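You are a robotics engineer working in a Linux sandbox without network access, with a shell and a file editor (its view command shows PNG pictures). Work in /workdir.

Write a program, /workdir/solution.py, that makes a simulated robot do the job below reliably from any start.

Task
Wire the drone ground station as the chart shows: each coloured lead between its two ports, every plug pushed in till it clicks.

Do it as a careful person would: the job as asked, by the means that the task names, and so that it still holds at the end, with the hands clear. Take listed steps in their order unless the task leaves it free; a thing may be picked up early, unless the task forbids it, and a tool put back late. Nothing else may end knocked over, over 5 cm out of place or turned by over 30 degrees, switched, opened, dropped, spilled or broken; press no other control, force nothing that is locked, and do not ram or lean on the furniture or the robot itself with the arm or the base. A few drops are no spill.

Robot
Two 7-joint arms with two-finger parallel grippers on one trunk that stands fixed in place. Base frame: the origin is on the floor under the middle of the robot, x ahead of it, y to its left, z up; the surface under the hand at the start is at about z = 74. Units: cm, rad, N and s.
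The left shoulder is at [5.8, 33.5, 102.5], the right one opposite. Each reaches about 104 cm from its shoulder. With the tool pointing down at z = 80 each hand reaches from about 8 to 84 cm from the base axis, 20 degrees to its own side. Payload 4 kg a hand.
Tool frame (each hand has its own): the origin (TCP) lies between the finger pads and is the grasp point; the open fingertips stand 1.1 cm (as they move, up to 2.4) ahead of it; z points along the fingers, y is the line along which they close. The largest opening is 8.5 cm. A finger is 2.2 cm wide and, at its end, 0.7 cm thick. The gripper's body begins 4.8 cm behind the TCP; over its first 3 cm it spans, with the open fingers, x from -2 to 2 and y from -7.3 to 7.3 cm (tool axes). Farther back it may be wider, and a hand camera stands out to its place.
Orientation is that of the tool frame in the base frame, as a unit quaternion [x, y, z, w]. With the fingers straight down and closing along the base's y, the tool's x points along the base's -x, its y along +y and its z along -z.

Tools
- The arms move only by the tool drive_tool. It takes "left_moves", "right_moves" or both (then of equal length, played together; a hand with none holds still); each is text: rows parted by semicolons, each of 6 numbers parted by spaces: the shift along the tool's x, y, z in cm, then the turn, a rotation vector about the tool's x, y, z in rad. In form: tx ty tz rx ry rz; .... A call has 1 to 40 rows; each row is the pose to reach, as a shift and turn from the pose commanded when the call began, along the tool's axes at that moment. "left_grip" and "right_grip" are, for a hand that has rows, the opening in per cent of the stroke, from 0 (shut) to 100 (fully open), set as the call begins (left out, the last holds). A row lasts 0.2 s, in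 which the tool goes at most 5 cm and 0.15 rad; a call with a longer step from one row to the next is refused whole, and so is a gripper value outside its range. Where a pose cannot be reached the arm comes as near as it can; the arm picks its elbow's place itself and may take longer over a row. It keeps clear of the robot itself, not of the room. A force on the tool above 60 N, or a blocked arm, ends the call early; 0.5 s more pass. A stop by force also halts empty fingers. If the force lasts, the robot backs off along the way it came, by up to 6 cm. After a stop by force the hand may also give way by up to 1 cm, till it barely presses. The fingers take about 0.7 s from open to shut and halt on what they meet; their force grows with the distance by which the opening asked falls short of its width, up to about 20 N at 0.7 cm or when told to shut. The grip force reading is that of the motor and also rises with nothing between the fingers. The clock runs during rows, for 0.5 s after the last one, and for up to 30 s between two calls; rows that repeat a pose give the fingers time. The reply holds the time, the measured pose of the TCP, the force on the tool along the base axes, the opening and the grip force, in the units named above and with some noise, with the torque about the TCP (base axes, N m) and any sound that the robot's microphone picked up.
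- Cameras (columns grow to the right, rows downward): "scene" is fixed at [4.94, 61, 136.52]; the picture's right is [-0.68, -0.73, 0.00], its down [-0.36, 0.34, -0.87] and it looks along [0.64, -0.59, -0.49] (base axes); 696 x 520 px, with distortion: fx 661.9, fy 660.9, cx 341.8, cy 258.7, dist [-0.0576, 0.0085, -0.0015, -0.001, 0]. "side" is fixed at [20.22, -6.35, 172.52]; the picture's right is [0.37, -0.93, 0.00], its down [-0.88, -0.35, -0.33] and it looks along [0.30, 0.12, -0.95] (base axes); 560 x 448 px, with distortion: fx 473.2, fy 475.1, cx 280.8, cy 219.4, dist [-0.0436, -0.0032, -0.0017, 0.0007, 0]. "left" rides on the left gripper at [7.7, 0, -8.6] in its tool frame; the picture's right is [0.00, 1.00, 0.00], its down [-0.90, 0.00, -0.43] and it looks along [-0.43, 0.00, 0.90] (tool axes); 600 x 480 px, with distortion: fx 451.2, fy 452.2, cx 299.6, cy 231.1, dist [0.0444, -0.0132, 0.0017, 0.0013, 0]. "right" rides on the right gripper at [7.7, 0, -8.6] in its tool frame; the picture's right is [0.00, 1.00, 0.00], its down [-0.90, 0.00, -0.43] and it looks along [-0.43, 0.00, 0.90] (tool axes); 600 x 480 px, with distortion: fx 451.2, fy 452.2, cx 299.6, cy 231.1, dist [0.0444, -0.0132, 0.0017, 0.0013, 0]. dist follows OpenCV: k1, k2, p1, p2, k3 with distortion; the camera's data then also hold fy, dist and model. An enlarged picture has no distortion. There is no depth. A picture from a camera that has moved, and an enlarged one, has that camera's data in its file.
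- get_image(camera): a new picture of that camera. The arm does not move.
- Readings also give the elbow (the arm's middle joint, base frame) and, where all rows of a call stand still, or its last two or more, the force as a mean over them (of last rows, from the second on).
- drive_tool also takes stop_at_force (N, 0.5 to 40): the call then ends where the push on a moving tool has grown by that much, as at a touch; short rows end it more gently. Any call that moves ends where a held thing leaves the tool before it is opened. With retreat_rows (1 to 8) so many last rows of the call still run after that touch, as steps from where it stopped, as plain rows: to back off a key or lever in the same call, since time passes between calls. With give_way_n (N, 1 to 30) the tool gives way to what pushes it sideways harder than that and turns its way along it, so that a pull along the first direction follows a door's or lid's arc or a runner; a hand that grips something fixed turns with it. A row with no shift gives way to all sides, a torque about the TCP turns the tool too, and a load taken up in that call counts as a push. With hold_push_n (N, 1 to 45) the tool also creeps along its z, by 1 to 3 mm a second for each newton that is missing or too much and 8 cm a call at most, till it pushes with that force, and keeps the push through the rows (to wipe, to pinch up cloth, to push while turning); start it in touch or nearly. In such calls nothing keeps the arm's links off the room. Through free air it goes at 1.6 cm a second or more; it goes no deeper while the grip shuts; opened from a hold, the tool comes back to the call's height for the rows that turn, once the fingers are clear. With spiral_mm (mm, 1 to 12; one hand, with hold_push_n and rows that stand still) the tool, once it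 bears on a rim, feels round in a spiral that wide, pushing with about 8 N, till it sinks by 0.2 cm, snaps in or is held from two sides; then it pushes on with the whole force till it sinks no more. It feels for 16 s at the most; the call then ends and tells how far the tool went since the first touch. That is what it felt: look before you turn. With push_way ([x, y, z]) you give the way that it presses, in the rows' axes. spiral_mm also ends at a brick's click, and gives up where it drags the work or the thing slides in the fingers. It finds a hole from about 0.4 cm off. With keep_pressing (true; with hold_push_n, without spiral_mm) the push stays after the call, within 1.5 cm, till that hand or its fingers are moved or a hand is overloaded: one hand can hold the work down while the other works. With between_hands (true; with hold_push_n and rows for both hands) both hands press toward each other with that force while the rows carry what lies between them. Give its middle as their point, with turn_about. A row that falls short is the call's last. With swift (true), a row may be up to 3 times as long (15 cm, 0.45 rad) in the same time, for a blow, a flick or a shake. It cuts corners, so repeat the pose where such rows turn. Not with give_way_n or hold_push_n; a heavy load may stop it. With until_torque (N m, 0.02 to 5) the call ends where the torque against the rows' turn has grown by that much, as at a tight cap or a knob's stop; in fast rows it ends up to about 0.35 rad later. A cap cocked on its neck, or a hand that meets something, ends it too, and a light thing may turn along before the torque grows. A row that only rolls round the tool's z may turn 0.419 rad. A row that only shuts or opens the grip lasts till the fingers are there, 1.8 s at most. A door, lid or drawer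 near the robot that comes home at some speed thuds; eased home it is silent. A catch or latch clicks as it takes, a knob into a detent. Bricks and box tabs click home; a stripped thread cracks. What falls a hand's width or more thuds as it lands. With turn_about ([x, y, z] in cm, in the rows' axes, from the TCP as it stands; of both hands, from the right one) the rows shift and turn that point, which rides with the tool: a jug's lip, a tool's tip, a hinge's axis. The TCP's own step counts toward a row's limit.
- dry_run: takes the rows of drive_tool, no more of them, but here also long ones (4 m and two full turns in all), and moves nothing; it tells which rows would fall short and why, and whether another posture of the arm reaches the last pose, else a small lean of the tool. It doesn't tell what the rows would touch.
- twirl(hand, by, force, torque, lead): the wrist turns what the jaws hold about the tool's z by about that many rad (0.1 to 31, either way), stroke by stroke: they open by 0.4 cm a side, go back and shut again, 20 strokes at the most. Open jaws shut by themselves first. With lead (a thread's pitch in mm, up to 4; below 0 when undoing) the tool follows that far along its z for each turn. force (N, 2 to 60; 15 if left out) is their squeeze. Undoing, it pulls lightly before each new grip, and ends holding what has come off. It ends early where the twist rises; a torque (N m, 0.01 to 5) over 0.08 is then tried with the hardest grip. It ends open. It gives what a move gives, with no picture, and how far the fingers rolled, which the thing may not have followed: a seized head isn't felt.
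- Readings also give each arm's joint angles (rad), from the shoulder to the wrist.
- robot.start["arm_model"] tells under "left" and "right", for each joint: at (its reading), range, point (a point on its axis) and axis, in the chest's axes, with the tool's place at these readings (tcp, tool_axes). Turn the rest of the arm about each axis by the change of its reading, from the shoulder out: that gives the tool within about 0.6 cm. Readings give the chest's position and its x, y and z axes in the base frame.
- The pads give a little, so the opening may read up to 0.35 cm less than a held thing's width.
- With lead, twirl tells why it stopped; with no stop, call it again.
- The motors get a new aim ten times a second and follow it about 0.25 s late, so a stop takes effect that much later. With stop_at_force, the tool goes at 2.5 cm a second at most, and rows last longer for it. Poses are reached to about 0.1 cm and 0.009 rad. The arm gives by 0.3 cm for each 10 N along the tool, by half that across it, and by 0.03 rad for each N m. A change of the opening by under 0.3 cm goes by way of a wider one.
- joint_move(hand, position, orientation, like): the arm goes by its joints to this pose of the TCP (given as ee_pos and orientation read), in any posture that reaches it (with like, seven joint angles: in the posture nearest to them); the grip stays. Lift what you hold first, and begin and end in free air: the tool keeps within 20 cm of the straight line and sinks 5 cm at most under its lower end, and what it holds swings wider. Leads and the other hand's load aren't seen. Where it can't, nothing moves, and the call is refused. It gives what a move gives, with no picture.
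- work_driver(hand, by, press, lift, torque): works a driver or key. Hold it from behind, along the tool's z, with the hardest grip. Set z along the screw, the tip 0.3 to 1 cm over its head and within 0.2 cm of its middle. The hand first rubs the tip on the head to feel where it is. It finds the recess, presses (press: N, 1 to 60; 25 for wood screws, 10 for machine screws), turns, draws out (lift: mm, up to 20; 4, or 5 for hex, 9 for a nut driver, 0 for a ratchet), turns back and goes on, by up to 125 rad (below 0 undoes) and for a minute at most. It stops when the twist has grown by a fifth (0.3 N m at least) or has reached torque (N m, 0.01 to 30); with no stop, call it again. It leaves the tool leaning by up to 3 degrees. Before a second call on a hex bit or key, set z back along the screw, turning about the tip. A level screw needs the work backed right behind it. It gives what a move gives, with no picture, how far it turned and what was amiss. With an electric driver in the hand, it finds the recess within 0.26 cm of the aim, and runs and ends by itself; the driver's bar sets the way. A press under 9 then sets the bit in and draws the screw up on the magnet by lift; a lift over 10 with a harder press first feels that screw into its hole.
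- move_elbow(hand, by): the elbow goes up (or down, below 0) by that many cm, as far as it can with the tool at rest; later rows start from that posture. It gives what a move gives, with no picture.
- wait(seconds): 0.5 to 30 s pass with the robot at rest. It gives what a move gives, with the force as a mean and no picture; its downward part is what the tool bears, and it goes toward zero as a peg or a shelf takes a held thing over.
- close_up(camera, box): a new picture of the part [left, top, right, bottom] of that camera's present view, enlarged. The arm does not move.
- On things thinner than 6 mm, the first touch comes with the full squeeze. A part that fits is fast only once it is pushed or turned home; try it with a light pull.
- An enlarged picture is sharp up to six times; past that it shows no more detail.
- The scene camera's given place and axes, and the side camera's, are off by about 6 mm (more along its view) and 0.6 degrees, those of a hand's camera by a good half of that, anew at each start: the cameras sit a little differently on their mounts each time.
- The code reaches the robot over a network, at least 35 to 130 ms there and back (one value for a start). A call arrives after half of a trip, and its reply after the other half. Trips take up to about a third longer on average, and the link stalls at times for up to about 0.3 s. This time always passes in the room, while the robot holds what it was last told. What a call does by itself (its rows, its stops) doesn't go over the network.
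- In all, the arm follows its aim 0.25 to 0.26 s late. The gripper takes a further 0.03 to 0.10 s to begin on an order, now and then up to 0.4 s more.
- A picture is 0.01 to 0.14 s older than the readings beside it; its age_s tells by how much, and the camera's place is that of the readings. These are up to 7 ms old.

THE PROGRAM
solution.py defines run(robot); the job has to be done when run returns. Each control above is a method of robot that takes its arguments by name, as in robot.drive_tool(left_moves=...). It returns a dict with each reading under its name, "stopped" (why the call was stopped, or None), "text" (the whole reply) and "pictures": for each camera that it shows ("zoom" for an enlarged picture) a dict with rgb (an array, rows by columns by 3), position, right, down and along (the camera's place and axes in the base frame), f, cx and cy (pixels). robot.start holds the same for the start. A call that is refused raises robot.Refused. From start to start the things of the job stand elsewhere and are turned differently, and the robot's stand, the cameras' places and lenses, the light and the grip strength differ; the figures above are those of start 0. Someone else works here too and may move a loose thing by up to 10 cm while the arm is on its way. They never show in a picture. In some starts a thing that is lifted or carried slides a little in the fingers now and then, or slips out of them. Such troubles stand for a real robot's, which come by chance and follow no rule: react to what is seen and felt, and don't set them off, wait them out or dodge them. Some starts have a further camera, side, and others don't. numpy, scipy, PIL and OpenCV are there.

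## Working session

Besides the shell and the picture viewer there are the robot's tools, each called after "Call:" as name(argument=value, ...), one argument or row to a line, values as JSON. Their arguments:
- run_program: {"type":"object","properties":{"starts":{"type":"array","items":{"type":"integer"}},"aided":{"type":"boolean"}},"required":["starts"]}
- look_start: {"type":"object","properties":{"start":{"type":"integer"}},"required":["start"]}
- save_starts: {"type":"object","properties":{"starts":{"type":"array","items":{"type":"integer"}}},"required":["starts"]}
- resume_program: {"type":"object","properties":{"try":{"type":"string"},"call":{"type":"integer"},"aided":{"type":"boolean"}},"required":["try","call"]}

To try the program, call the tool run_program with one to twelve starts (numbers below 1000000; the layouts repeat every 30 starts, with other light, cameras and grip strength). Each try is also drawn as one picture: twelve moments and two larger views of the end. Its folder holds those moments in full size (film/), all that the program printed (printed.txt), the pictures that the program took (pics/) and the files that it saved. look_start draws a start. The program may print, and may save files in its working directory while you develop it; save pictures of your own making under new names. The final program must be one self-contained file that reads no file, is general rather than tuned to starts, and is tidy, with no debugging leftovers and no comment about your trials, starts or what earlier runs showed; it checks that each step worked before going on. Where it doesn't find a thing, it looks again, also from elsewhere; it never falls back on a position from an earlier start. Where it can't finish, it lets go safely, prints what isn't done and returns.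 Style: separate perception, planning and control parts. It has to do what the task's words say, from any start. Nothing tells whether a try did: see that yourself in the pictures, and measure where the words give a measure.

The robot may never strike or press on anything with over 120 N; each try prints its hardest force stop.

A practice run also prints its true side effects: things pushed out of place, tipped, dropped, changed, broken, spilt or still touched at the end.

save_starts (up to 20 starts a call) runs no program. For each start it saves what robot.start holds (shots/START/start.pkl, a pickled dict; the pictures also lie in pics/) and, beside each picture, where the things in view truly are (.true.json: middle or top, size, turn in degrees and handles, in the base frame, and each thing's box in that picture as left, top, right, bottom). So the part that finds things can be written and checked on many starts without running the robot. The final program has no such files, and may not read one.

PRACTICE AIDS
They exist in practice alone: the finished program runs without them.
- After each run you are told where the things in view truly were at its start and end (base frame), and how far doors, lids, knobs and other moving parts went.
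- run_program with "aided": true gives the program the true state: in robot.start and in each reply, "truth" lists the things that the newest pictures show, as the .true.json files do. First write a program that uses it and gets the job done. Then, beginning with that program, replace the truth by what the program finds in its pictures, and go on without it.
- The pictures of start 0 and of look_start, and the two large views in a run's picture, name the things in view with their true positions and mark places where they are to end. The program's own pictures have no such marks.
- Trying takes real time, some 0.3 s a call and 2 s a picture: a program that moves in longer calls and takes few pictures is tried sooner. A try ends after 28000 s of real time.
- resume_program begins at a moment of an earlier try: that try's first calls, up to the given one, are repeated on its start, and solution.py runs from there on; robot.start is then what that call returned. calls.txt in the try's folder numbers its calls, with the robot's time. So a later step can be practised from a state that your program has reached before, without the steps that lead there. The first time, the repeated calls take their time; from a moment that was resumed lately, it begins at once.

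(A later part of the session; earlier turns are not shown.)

Call:
run_program(
  starts=[41,42,44,45,46,48,49,50,51,52,53,55],
)

```text
start 41: the program ran to its end; ended at 395 s after 262 calls; force stops 0; side effects: none; picture: runs/020_start41/film.png
truly, at the start (base frame, cm): black lead middle [40.2, -3.4, 74.3]; black plug middle [48.7, 19.5, 74.7], turned -80.0 degrees; black plug middle [55.2, -23.0, 74.7], turned -81.0 degrees; yellow lead middle [36.1, 0.5, 74.3]; yellow plug middle [50.5, 14.2, 74.7], turned -104.0 degrees; yellow plug middle [44.0, -18.1, 74.7], turned -104.0 degrees; red lead middle [41.6, -3.1, 74.4]; red plug middle [48.1, 9.6, 74.7], turned -82.0 degrees; red plug middle [51.9, -13.0, 74.7], turned -80.0 degrees; white lead middle [41.7, -1.3, 74.4]; white plug middle [48.6, 4.4, 74.6], turned -97.0 degrees; white plug middle [48.2, -7.6, 74.7], turned -90.0 degrees; battery cell middle [50.0, -39.4, 78.0], turned -90.0 degrees; battery cell middle [44.8, -39.4, 78.0], turned -90.0 degrees; battery cell middle [55.2, -39.4, 78.0], turned -90.0 degrees; battery cell middle [50.0, -44.6, 78.0], turned -90.0 degrees
truly, at the end (base frame, cm): black lead middle [45.9, -9.0, 75.3]; black plug middle [57.5, 2.2, 77.6], turned -90.0 degrees; black plug middle [57.5, -26.5, 77.6], turned -90.0 degrees; yellow lead middle [44.8, 5.0, 75.2]; yellow plug middle [57.7, 15.6, 77.6], turned -90.0 degrees; yellow plug middle [57.7, -5.8, 77.6], turned -90.0 degrees; red lead middle [47.4, 14.0, 75.9]; red plug middle [57.5, 21.0, 77.6], turned -90.0 degrees; red plug middle [57.5, 7.6, 77.6], turned -90.0 degrees; white lead middle [50.6, -14.9, 76.7]; white plug middle [57.5, -11.1, 77.6], turned -92.0 degrees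; white plug middle [57.5, -20.1, 77.6], turned -91.0 degrees; battery cell middle [44.8, -44.6, 78.0], turned -90.0 degrees; cell spacer middle [42.1, -61.0, 76.0], turned -90.0 degrees; battery cell middle [50.0, -44.6, 78.0], turned -90.0 degrees; contact board middle [35.9, -61.0, 76.3], turned -90.0 degrees
black plug clicked into monitor DC IN
white plug clicked into monitor SCREEN
white plug clicked into recorder SCREEN
yellow plug clicked into receiver VIDEO OUT
red plug clicked into receiver DC IN
red plug clicked into supply DC A
yellow plug clicked into recorder VIDEO IN
black plug clicked into supply DC B
All eight plugs are in.

start 42: the program ran to its end; ended at 377 s after 254 calls; force stops 0; side effects: none; picture: runs/020_start42/film.png
truly, at the start (base frame, cm): black lead middle [37.9, 9.4, 74.3]; black plug middle [54.4, 28.0, 74.7], turned -102.0 degrees; black plug middle [45.5, -14.0, 74.7], turned -104.0 degrees; yellow lead middle [35.6, 5.0, 74.4]; yellow plug middle [44.7, 22.9, 74.7], turned -81.0 degrees; yellow plug middle [48.4, -9.9, 74.7], turned -84.0 degrees; red lead middle [42.8, 6.8, 74.3]; red plug middle [52.2, 18.0, 74.7], turned -92.0 degrees; red plug middle [51.4, -4.9, 74.7], turned -92.0 degrees; white lead middle [43.9, 4.5, 74.3]; white plug middle [46.5, 13.5, 74.6], turned -61.0 degrees; white plug middle [52.9, 2.1, 74.6], turned -60.0 degrees; battery cell middle [44.8, -29.4, 78.0], turned -90.0 degrees; battery cell middle [50.0, -29.4, 78.0], turned -90.0 degrees; battery cell middle [55.2, -29.4, 78.0], turned -90.0 degrees; battery cell middle [44.8, -34.6, 78.0], turned -90.0 degrees
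truly, at the end (base frame, cm): black lead middle [44.1, 3.0, 75.3]; black plug middle [57.5, 12.2, 77.6], turned -90.0 degrees; black plug middle [57.5, -16.5, 77.7], turned -90.0 degrees; yellow lead middle [45.0, 14.0, 75.3]; yellow plug middle [57.7, 25.6, 77.6], turned -90.0 degrees; yellow plug middle [57.7, 4.2, 77.6], turned -90.0 degrees; red lead middle [47.4, 24.2, 75.9]; red plug middle [57.5, 31.0, 77.6], turned -90.0 degrees; red plug middle [57.5, 17.6, 77.6], turned -90.0 degrees; white lead middle [50.4, -5.7, 77.4]; white plug middle [57.5, -1.2, 77.7], turned -90.0 degrees; white plug middle [57.5, -10.1, 77.7], turned -89.0 degrees; cell spacer middle [42.1, -51.0, 76.0], turned -90.0 degrees; contact board middle [35.9, -51.0, 76.3], turned -90.0 degrees; pack parts board middle [39.0, -51.0, 74.7], turned -90.0 degrees; battery cell middle [44.8, -34.6, 78.0], turned -90.0 degrees
white plug clicked into monitor SCREEN
white plug clicked into recorder SCREEN
yellow plug clicked into receiver VIDEO OUT
red plug clicked into receiver DC IN
black plug clicked into supply DC B
red plug clicked into supply DC A
yellow plug clicked into recorder VIDEO IN
black plug clicked into monitor DC IN
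All eight plugs are in.

start 44: the program ran to its end; ended at 351 s after 231 calls; force stops 0; side effects: none; picture: runs/020_start44/film.png
truly, at the start (base frame, cm): black lead middle [37.4, 6.7, 74.3]; black plug middle [50.1, 28.0, 74.7], turned -91.0 degrees; black plug middle [49.5, -15.0, 74.7], turned -91.0 degrees; yellow lead middle [44.2, 4.3, 74.3]; yellow plug middle [51.7, 22.7, 74.7], turned -78.0 degrees; yellow plug middle [58.6, -9.5, 74.7], turned -79.0 degrees; red lead middle [45.9, 7.1, 74.3]; red plug middle [55.4, 18.0, 74.7], turned -93.0 degrees; red plug middle [54.2, -4.9, 74.7], turned -92.0 degrees; white lead middle [52.1, 6.6, 74.3]; white plug middle [57.3, 14.2, 74.6], turned -79.0 degrees; white plug middle [59.8, 1.4, 74.6], turned -79.0 degrees; battery cell middle [49.8, -29.4, 78.0], turned -90.0 degrees; battery cell middle [55.0, -29.4, 78.0], turned -90.0 degrees; battery cell middle [49.8, -34.6, 78.0], turned -90.0 degrees; battery cell middle [60.2, -29.4, 78.0], turned -90.0 degrees
truly, at the end (base frame, cm): black lead middle [47.4, -0.3, 75.3]; black plug middle [62.5, 12.2, 77.6], turned -90.0 degrees; black plug middle [62.5, -16.5, 77.6], turned -90.0 degrees; yellow lead middle [49.8, 14.5, 75.3]; yellow plug middle [62.7, 25.6, 77.6], turned -90.0 degrees; yellow plug middle [62.7, 4.2, 77.6], turned -90.0 degrees; red lead middle [52.4, 24.5, 76.0]; red plug middle [62.5, 31.0, 77.6], turned -90.0 degrees; red plug middle [62.5, 17.6, 77.6], turned -90.0 degrees; white lead middle [55.4, -5.6, 77.3]; white plug middle [62.4, -1.2, 77.7], turned -91.0 degrees; white plug middle [62.5, -10.1, 77.6], turned -90.0 degrees; contact board middle [40.9, -51.0, 76.3], turned -90.0 degrees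; cell spacer middle [47.1, -51.0, 76.0], turned -90.0 degrees; pack parts board middle [44.0, -51.0, 74.7], turned -90.0 degrees; battery cell middle [49.8, -34.6, 78.0], turned -90.0 degrees
white plug clicked into monitor SCREEN
white plug clicked into recorder SCREEN
yellow plug clicked into receiver VIDEO OUT
red plug clicked into receiver DC IN
red plug clicked into supply DC A
yellow plug clicked into recorder VIDEO IN
black plug clicked into supply DC B
black plug clicked into monitor DC IN
All eight plugs are in.

start 45: the program ran to its end; ended at 389 s after 247 calls; force stops 0; side effects: none; picture: runs/020_start45/film.png
truly, at the start (base frame, cm): black lead middle [38.3, 1.7, 74.3]; black plug middle [51.3, 22.4, 74.7], turned -92.0 degrees; black plug middle [50.0, -20.5, 74.7], turned -95.0 degrees; yellow lead middle [40.7, 7.0, 74.3]; yellow plug middle [57.1, 18.2, 74.7], turned -112.0 degrees; yellow plug middle [44.6, -12.4, 74.7], turned -112.0 degrees; red lead middle [42.7, -1.1, 74.3]; red plug middle [48.6, 12.3, 74.7], turned -76.0 degrees; red plug middle [54.2, -10.0, 74.7], turned -76.0 degrees; white lead middle [47.3, 6.8, 74.3]; white plug middle [56.4, 8.2, 74.6], turned -126.0 degrees; white plug middle [48.7, -2.3, 74.6], turned -126.0 degrees; battery cell middle [49.8, -34.4, 78.0], turned -90.0 degrees; battery cell middle [55.0, -34.4, 78.0], turned -90.0 degrees; battery cell middle [60.2, -34.4, 78.0], turned -90.0 degrees; battery cell middle [49.8, -39.6, 78.0], turned -90.0 degrees
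truly, at the end (base frame, cm): black lead middle [49.5, -1.6, 75.4]; black plug middle [62.5, 7.2, 77.7], turned -90.0 degrees; black plug middle [62.5, -21.5, 77.6], turned -90.0 degrees; yellow lead middle [49.8, 9.1, 75.4]; yellow plug middle [62.7, 20.6, 77.6], turned -90.0 degrees; yellow plug middle [62.7, -0.8, 77.6], turned -90.0 degrees; red lead middle [52.5, 19.4, 76.0]; red plug middle [62.5, 26.0, 77.6], turned -90.0 degrees; red plug middle [62.5, 12.6, 77.6], turned -90.0 degrees; white lead middle [55.4, -10.6, 77.3]; white plug middle [62.5, -6.2, 77.7], turned -90.0 degrees; white plug middle [62.5, -15.1, 77.7], turned -89.0 degrees; contact board middle [40.9, -56.0, 76.3], turned -90.0 degrees; cell spacer middle [47.1, -56.0, 76.0], turned -90.0 degrees; pack parts board middle [44.0, -56.0, 74.7], turned -90.0 degrees; battery cell middle [49.8, -39.6, 78.0], turned -90.0 degrees
white plug clicked into monitor SCREEN
white plug clicked into recorder SCREEN
yellow plug clicked into receiver VIDEO OUT
red plug clicked into receiver DC IN
red plug clicked into supply DC A
yellow plug clicked into recorder VIDEO IN
black plug clicked into supply DC B
black plug clicked into monitor DC IN
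All eight plugs are in.

start 46: the program ran to its end; ended at 406 s after 265 calls; force stops 0; side effects: none; picture: runs/020_start46/film.png
truly, at the start (base frame, cm): black lead middle [33.8, 6.5, 74.3]; black plug middle [43.8, 28.7, 74.7], turned -83.0 degrees; black plug middle [48.7, -14.1, 74.7], turned -86.0 degrees; yellow lead middle [33.5, 9.9, 74.4]; yellow plug middle [46.4, 25.1, 74.7], turned -95.0 degrees; yellow plug middle [43.2, -7.7, 74.7], turned -98.0 degrees; red lead middle [36.2, 5.7, 74.3]; red plug middle [42.7, 18.7, 74.7], turned -80.0 degrees; red plug middle [47.1, -3.9, 74.7], turned -79.0 degrees; white lead middle [39.4, 7.2, 74.3]; white plug middle [45.8, 13.9, 74.6], turned -88.0 degrees; white plug middle [46.1, 0.9, 74.6], turned -88.0 degrees; battery cell middle [45.0, -29.4, 78.0], turned -90.0 degrees; battery cell middle [39.8, -29.4, 78.0], turned -90.0 degrees; battery cell middle [50.2, -29.4, 78.0], turned -90.0 degrees; battery cell middle [45.0, -34.6, 78.0], turned -90.0 degrees
truly, at the end (base frame, cm): black lead middle [37.3, -0.4, 75.3]; black plug middle [52.5, 12.2, 77.6], turned -90.0 degrees; black plug middle [52.5, -16.5, 77.6], turned -90.0 degrees; yellow lead middle [39.9, 16.3, 75.3]; yellow plug middle [52.7, 25.6, 77.6], turned -90.0 degrees; yellow plug middle [52.7, 4.2, 77.6], turned -90.0 degrees; red lead middle [42.5, 24.0, 75.9]; red plug middle [52.5, 31.0, 77.6], turned -90.0 degrees; red plug middle [52.5, 17.6, 77.6], turned -90.0 degrees; white lead middle [45.4, -5.6, 77.3]; white plug middle [52.5, -1.2, 77.7], turned -90.0 degrees; white plug middle [52.5, -10.1, 77.7], turned -89.0 degrees; cell spacer middle [37.1, -51.0, 76.0], turned -90.0 degrees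; contact board middle [30.9, -51.0, 76.3], turned -90.0 degrees; pack parts board middle [34.0, -51.0, 74.7], turned -90.0 degrees; battery cell middle [39.8, -34.6, 78.0], turned -90.0 degrees
white plug clicked into monitor SCREEN
white plug clicked into recorder SCREEN
yellow plug clicked into receiver VIDEO OUT
red plug clicked into receiver DC IN
red plug clicked into supply DC A
yellow plug clicked into recorder VIDEO IN
black plug clicked into supply DC B
black plug clicked into monitor DC IN
All eight plugs are in.

start 48: the program ran to its end; ended at 327 s after 213 calls; force stops 0; side effects: none; picture: runs/020_start48/film.png
truly, at the start (base frame, cm): black lead middle [30.1, 0.1, 74.3]; black plug middle [39.5, 23.1, 74.7], turned -82.0 degrees; black plug middle [45.3, -19.5, 74.7], turned -82.0 degrees; yellow lead middle [31.6, 1.5, 74.3]; yellow plug middle [41.6, 18.7, 74.7], turned -87.0 degrees; yellow plug middle [43.6, -14.3, 74.7], turned -87.0 degrees; red lead middle [39.9, 1.8, 74.3]; red plug middle [48.2, 13.5, 74.7], turned -91.0 degrees; red plug middle [49.2, -9.2, 74.7], turned -85.0 degrees; white lead middle [42.5, 6.0, 74.3]; white plug middle [51.1, 9.2, 74.6], turned -117.0 degrees; white plug middle [45.4, -3.2, 74.6], turned -120.0 degrees; battery cell middle [45.0, -34.4, 78.0], turned -90.0 degrees; battery cell middle [39.8, -34.4, 78.0], turned -90.0 degrees; battery cell middle [50.2, -34.4, 78.0], turned -90.0 degrees; battery cell middle [45.0, -39.6, 78.0], turned -90.0 degrees
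truly, at the end (base frame, cm): black lead middle [37.3, -5.3, 75.3]; black plug middle [52.5, 7.2, 77.7], turned -90.0 degrees; black plug middle [52.5, -21.5, 77.7], turned -90.0 degrees; yellow lead middle [39.9, 10.6, 75.3]; yellow plug middle [52.7, 20.6, 77.6], turned -90.0 degrees; yellow plug middle [52.7, -0.8, 77.6], turned -90.0 degrees; red lead middle [42.4, 19.4, 76.1]; red plug middle [52.5, 26.0, 77.7], turned -90.0 degrees; red plug middle [52.5, 12.6, 77.7], turned -90.0 degrees; white lead middle [45.4, -10.6, 77.3]; white plug middle [52.5, -6.1, 77.7], turned -91.0 degrees; white plug middle [52.5, -15.1, 77.7], turned -90.0 degrees; cell spacer middle [37.1, -56.0, 76.0], turned -90.0 degrees; battery cell middle [39.8, -39.6, 78.0], turned -90.0 degrees; contact board middle [30.9, -56.0, 76.3], turned -90.0 degrees; battery cell middle [45.0, -39.6, 78.0], turned -90.0 degrees
white plug clicked into monitor SCREEN
white plug clicked into recorder SCREEN
yellow plug clicked into receiver VIDEO OUT
red plug clicked into receiver DC IN
red plug clicked into supply DC A
yellow plug clicked into recorder VIDEO IN
black plug clicked into supply DC B
black plug clicked into monitor DC IN
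All eight plugs are in.

start 49: the program ran to its end; ended at 349 s after 230 calls; force stops 0; side effects: none; picture: runs/020_start49/film.png
truly, at the start (base frame, cm): black lead middle [32.7, 2.9, 74.2]; black plug middle [41.2, 26.2, 74.7], turned -80.0 degrees; black plug middle [48.6, -16.1, 74.7], turned -80.0 degrees; yellow lead middle [43.2, 6.7, 74.3]; yellow plug middle [52.5, 24.2, 74.7], turned -84.0 degrees; yellow plug middle [55.9, -8.7, 74.7], turned -84.0 degrees; red lead middle [38.5, 9.5, 74.4]; red plug middle [48.0, 20.7, 74.7], turned -92.0 degrees; red plug middle [46.8, -2.3, 74.7], turned -92.0 degrees; white lead middle [44.7, 9.2, 74.3]; white plug middle [52.2, 14.6, 74.6], turned -99.0 degrees; white plug middle [50.2, 1.8, 74.6], turned -99.0 degrees; battery cell middle [50.0, -29.4, 78.0], turned -90.0 degrees; battery cell middle [55.2, -29.4, 78.0], turned -90.0 degrees; battery cell middle [44.8, -29.4, 78.0], turned -90.0 degrees; battery cell middle [50.0, -34.6, 78.0], turned -90.0 degrees
truly, at the end (base frame, cm): black lead middle [43.1, 1.1, 75.3]; black plug middle [57.5, 12.3, 77.6], turned -93.0 degrees; black plug middle [57.5, -16.5, 77.7], turned -90.0 degrees; yellow lead middle [45.0, 13.5, 75.3]; yellow plug middle [57.7, 25.6, 77.6], turned -90.0 degrees; yellow plug middle [57.7, 4.2, 77.6], turned -90.0 degrees; red lead middle [47.5, 24.3, 76.0]; red plug middle [57.5, 31.0, 77.6], turned -90.0 degrees; red plug middle [57.5, 17.6, 77.7], turned -90.0 degrees; white lead middle [50.4, -5.6, 77.3]; white plug middle [57.5, -1.1, 77.7], turned -91.0 degrees; white plug middle [57.5, -10.1, 77.7], turned -89.0 degrees; cell spacer middle [42.1, -51.0, 76.0], turned -90.0 degrees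; contact board middle [35.9, -51.0, 76.3], turned -90.0 degrees; pack parts board middle [39.0, -51.0, 74.7], turned -90.0 degrees; battery cell middle [44.8, -34.6, 78.0], turned -90.0 degrees
white plug clicked into monitor SCREEN
white plug clicked into recorder SCREEN
yellow plug clicked into receiver VIDEO OUT
black plug clicked into supply DC B
red plug clicked into receiver DC IN
red plug clicked into supply DC A
yellow plug clicked into recorder VIDEO IN
black plug clicked into monitor DC IN
All eight plugs are in.

start 50: the program ran to its end; ended at 435 s after 279 calls; force stops 0; side effects: none; picture: runs/020_start50/film.png
truly, at the start (base frame, cm): black lead middle [26.2, 8.1, 74.2]; black plug middle [38.8, 29.5, 74.7], turned -90.0 degrees; black plug middle [38.5, -13.5, 74.7], turned -90.0 degrees; yellow lead middle [33.4, 7.0, 74.4]; yellow plug middle [42.8, 24.9, 74.7], turned -78.0 degrees; yellow plug middle [46.4, -7.8, 74.7], turned -86.0 degrees; red lead middle [33.7, 8.5, 74.4]; red plug middle [42.8, 20.0, 74.7], turned -92.0 degrees; red plug middle [42.5, -3.1, 74.7], turned -92.0 degrees; white lead middle [40.2, 5.5, 74.3]; white plug middle [42.0, 14.6, 74.6], turned -55.0 degrees; white plug middle [49.4, 3.9, 74.6], turned -55.0 degrees; battery cell middle [45.0, -29.4, 78.0], turned -90.0 degrees; battery cell middle [39.8, -29.4, 78.0], turned -90.0 degrees; battery cell middle [50.2, -29.4, 78.0], turned -90.0 degrees; battery cell middle [45.0, -34.6, 78.0], turned -90.0 degrees
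truly, at the end (base frame, cm): black lead middle [37.3, -0.5, 75.1]; black plug middle [52.5, 12.2, 77.6], turned -90.0 degrees; black plug middle [52.5, -16.5, 77.6], turned -90.0 degrees; yellow lead middle [42.2, 18.9, 75.4]; yellow plug middle [52.7, 25.6, 77.6], turned -90.0 degrees; yellow plug middle [52.7, 4.2, 77.6], turned -90.0 degrees; red lead middle [42.6, 24.1, 75.8]; red plug middle [52.5, 31.0, 77.6], turned -90.0 degrees; red plug middle [52.5, 17.6, 77.6], turned -90.0 degrees; white lead middle [45.4, -5.6, 77.1]; white plug middle [52.5, -1.2, 77.6], turned -90.0 degrees; white plug middle [52.5, -10.1, 77.6], turned -90.0 degrees; cell spacer middle [37.1, -51.0, 76.0], turned -90.0 degrees; contact board middle [30.9, -51.0, 76.3], turned -90.0 degrees; pack parts board middle [34.0, -51.0, 74.7], turned -90.0 degrees; battery cell middle [39.8, -34.6, 78.0], turned -90.0 degrees
white plug clicked into monitor SCREEN
white plug clicked into recorder SCREEN
yellow plug clicked into receiver VIDEO OUT
red plug clicked into receiver DC IN
red plug clicked into supply DC A
yellow plug clicked into recorder VIDEO IN
black plug clicked into supply DC B
black plug clicked into monitor DC IN
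All eight plugs are in.

start 51: the program ran to its end; ended at 404 s after 242 calls; force stops 0; side effects: none; picture: runs/020_start51/film.png
truly, at the start (base frame, cm): 
truly, at the end (base frame, cm): 
white plug clicked into monitor SCREEN
white plug clicked into recorder SCREEN
yellow plug clicked into receiver VIDEO OUT
red plug clicked into receiver DC IN
red plug clicked into supply DC A
yellow plug clicked into recorder VIDEO IN
black plug clicked into supply DC B
black plug clicked into monitor DC IN
All eight plugs are in.

start 52: the program ran to its end; ended at 330 s after 214 calls; force stops 0; side effects: none; picture: runs/020_start52/film.png
truly, at the start (base frame, cm): black lead middle [39.9, 5.7, 74.3]; black plug middle [47.5, 28.9, 74.7], turned -79.0 degrees; black plug middle [56.4, -13.0, 74.7], turned -79.0 degrees; yellow lead middle [35.5, 6.5, 74.3]; yellow plug middle [45.6, 23.6, 74.7], turned -86.0 degrees; yellow plug middle [47.5, -9.3, 74.7], turned -87.0 degrees; red lead middle [41.6, 6.1, 74.3]; red plug middle [49.2, 18.5, 74.7], turned -84.0 degrees; red plug middle [51.7, -4.4, 74.7], turned -84.0 degrees; white lead middle [43.7, 8.7, 74.3]; white plug middle [51.7, 13.3, 74.6], turned -105.0 degrees; white plug middle [48.4, 0.7, 74.6], turned -105.0 degrees; battery cell middle [44.8, -29.4, 78.0], turned -90.0 degrees; battery cell middle [50.0, -29.4, 78.0], turned -90.0 degrees; battery cell middle [55.2, -29.4, 78.0], turned -90.0 degrees; battery cell middle [44.8, -34.6, 78.0], turned -90.0 degrees
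truly, at the end (base frame, cm): black lead middle [45.3, 2.5, 75.4]; black plug middle [57.5, 12.2, 77.7], turned -90.0 degrees; black plug middle [57.5, -16.5, 77.6], turned -90.0 degrees; yellow lead middle [44.8, 13.7, 75.3]; yellow plug middle [57.7, 25.6, 77.6], turned -90.0 degrees; yellow plug middle [57.7, 4.2, 77.6], turned -90.0 degrees; red lead middle [47.5, 24.5, 76.0]; red plug middle [57.5, 31.0, 77.7], turned -90.0 degrees; red plug middle [57.5, 17.6, 77.6], turned -90.0 degrees; white lead middle [50.4, -5.6, 77.3]; white plug middle [57.5, -1.1, 77.7], turned -90.0 degrees; white plug middle [57.5, -10.1, 77.7], turned -89.0 degrees; cell spacer middle [42.1, -51.0, 76.0], turned -90.0 degrees; contact board middle [35.9, -51.0, 76.3], turned -90.0 degrees; pack parts board middle [39.0, -51.0, 74.7], turned -90.0 degrees; battery cell middle [44.8, -34.6, 78.0], turned -90.0 degrees
black plug clicked into monitor DC IN
white plug clicked into monitor SCREEN
white plug clicked into recorder SCREEN
yellow plug clicked into receiver VIDEO OUT
red plug clicked into receiver DC IN
red plug clicked into supply DC A
yellow plug clicked into recorder VIDEO IN
black plug clicked into supply DC B
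All eight plugs are in.

start 53: the program ran to its end; ended at 380 s after 239 calls; force stops 0; side effects: none; picture: runs/020_start53/film.png
truly, at the start (base frame, cm): black lead middle [33.9, 14.2, 74.3]; black plug middle [48.7, 34.1, 74.7], turned -97.0 degrees; black plug middle [43.7, -8.6, 74.7], turned -97.0 degrees; yellow lead middle [39.6, 12.1, 74.3]; yellow plug middle [51.9, 27.7, 74.7], turned -95.0 degrees; yellow plug middle [49.3, -5.2, 74.7], turned -95.0 degrees; red lead middle [41.3, 12.8, 74.3]; red plug middle [49.9, 24.5, 74.7], turned -89.0 degrees; red plug middle [50.5, 1.6, 74.7], turned -89.0 degrees; white lead middle [44.4, 13.8, 74.3]; white plug middle [52.0, 19.0, 74.6], turned -100.0 degrees; white plug middle [49.7, 6.2, 74.6], turned -100.0 degrees; battery cell middle [44.8, -24.4, 78.0], turned -90.0 degrees; battery cell middle [50.0, -24.4, 78.0], turned -90.0 degrees; battery cell middle [55.2, -24.4, 78.0], turned -90.0 degrees; battery cell middle [44.8, -29.6, 78.0], turned -90.0 degrees
truly, at the end (base frame, cm): black lead middle [42.4, 4.8, 75.3]; black plug middle [57.5, 17.2, 77.6], turned -90.0 degrees; black plug middle [57.5, -11.5, 77.7], turned -90.0 degrees; yellow lead middle [44.7, 19.2, 75.3]; yellow plug middle [57.7, 30.6, 77.6], turned -90.0 degrees; yellow plug middle [57.7, 9.2, 77.6], turned -90.0 degrees; red lead middle [47.4, 29.5, 76.1]; red plug middle [57.5, 36.0, 77.6], turned -90.0 degrees; red plug middle [57.5, 22.6, 77.7], turned -90.0 degrees; white lead middle [50.4, -0.7, 77.2]; white plug middle [57.5, 3.8, 77.6], turned -90.0 degrees; white plug middle [57.5, -5.1, 77.7], turned -88.0 degrees; cell spacer middle [42.1, -46.0, 76.0], turned -90.0 degrees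; contact board middle [35.9, -46.0, 76.3], turned -90.0 degrees; pack parts board middle [39.0, -46.0, 74.7], turned -90.0 degrees; battery cell middle [44.8, -29.6, 78.0], turned -90.0 degrees
white plug clicked into monitor SCREEN
white plug clicked into recorder SCREEN
yellow plug clicked into receiver VIDEO OUT
red plug clicked into receiver DC IN
red plug clicked into supply DC A
yellow plug clicked into recorder VIDEO IN
black plug clicked into supply DC B
black plug clicked into monitor DC IN
All eight plugs are in.

start 55: the program ran to its end; ended at 339 s after 215 calls; force stops 0; side effects: none; picture: runs/020_start55/film.png
truly, at the start (base frame, cm): 
truly, at the end (base frame, cm): 
white plug clicked into monitor SCREEN
white plug clicked into recorder SCREEN
yellow plug clicked into receiver VIDEO OUT
red plug clicked into receiver DC IN
red plug clicked into supply DC A
yellow plug clicked into recorder VIDEO IN
black plug clicked into supply DC B
black plug clicked into monitor DC IN
All eight plugs are in.
```

View /workdir/runs/020_start51/film.png

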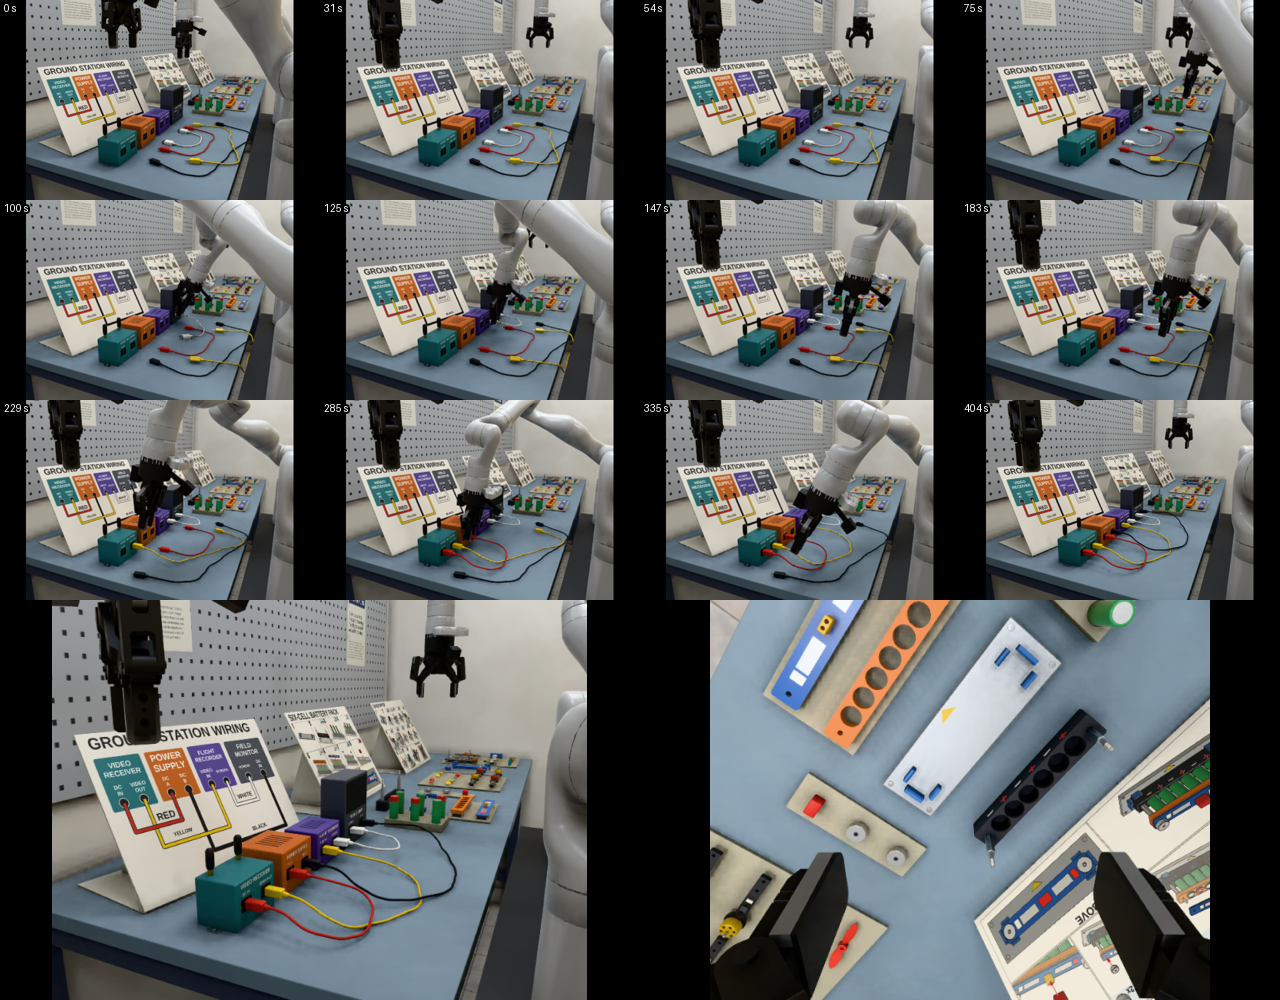

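```bash
cd /workdir; ls runs/020_start51 runs/020_start51/film; ls runs/020_start51/pics | tail -8; ls runs/020_start55/pics | tail -8; tail -5 runs/020_start51/calls.txt; grep -il 'pop' runs/020_*/calls.txt runs/020_*/printed.txt
```

```text
runs/020_start51:
calls.txt
film
film.png
pics
printed.txt
solution.py

runs/020_start51/film:
00_0s.png
01_31s.png
02_54s.png
03_75s.png
04_100s.png
05_125s.png
06_147s.png
07_183s.png
08_229s.png
09_285s.png
10_335s.png
11_404s.png
261_left.json
261_left.png
270_left.json
270_left.png
279_left.json
279_left.png
281_left.json
281_left.png
231_left.json
231_left.png
239_left.json
239_left.png
248_left.json
248_left.png
250_left.json
250_left.png
238 397.2 s drive_tool
239 397.3 s get_image
240 399.6 s drive_tool
241 399.8 s get_image
242 403.8 s drive_tool
```

```bash
cd /workdir && cmp solution.py dev/final_020.py && wc -l solution.py && ls runs | tail -15 && cat runs/020_start55/printed.txt | tail -30
```

```text
1625 solution.py
018_start47
018_start54
019_start24
020_start41
020_start42
020_start44
020_start45
020_start46
020_start48
020_start49
020_start50
020_start51
020_start52
020_start53
020_start55
white plug clicked into monitor SCREEN
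white plug clicked into recorder SCREEN
yellow plug clicked into receiver VIDEO OUT
red plug clicked into receiver DC IN
red plug clicked into supply DC A
yellow plug clicked into recorder VIDEO IN
black plug clicked into supply DC B
black plug clicked into monitor DC IN
All eight plugs are in.
```

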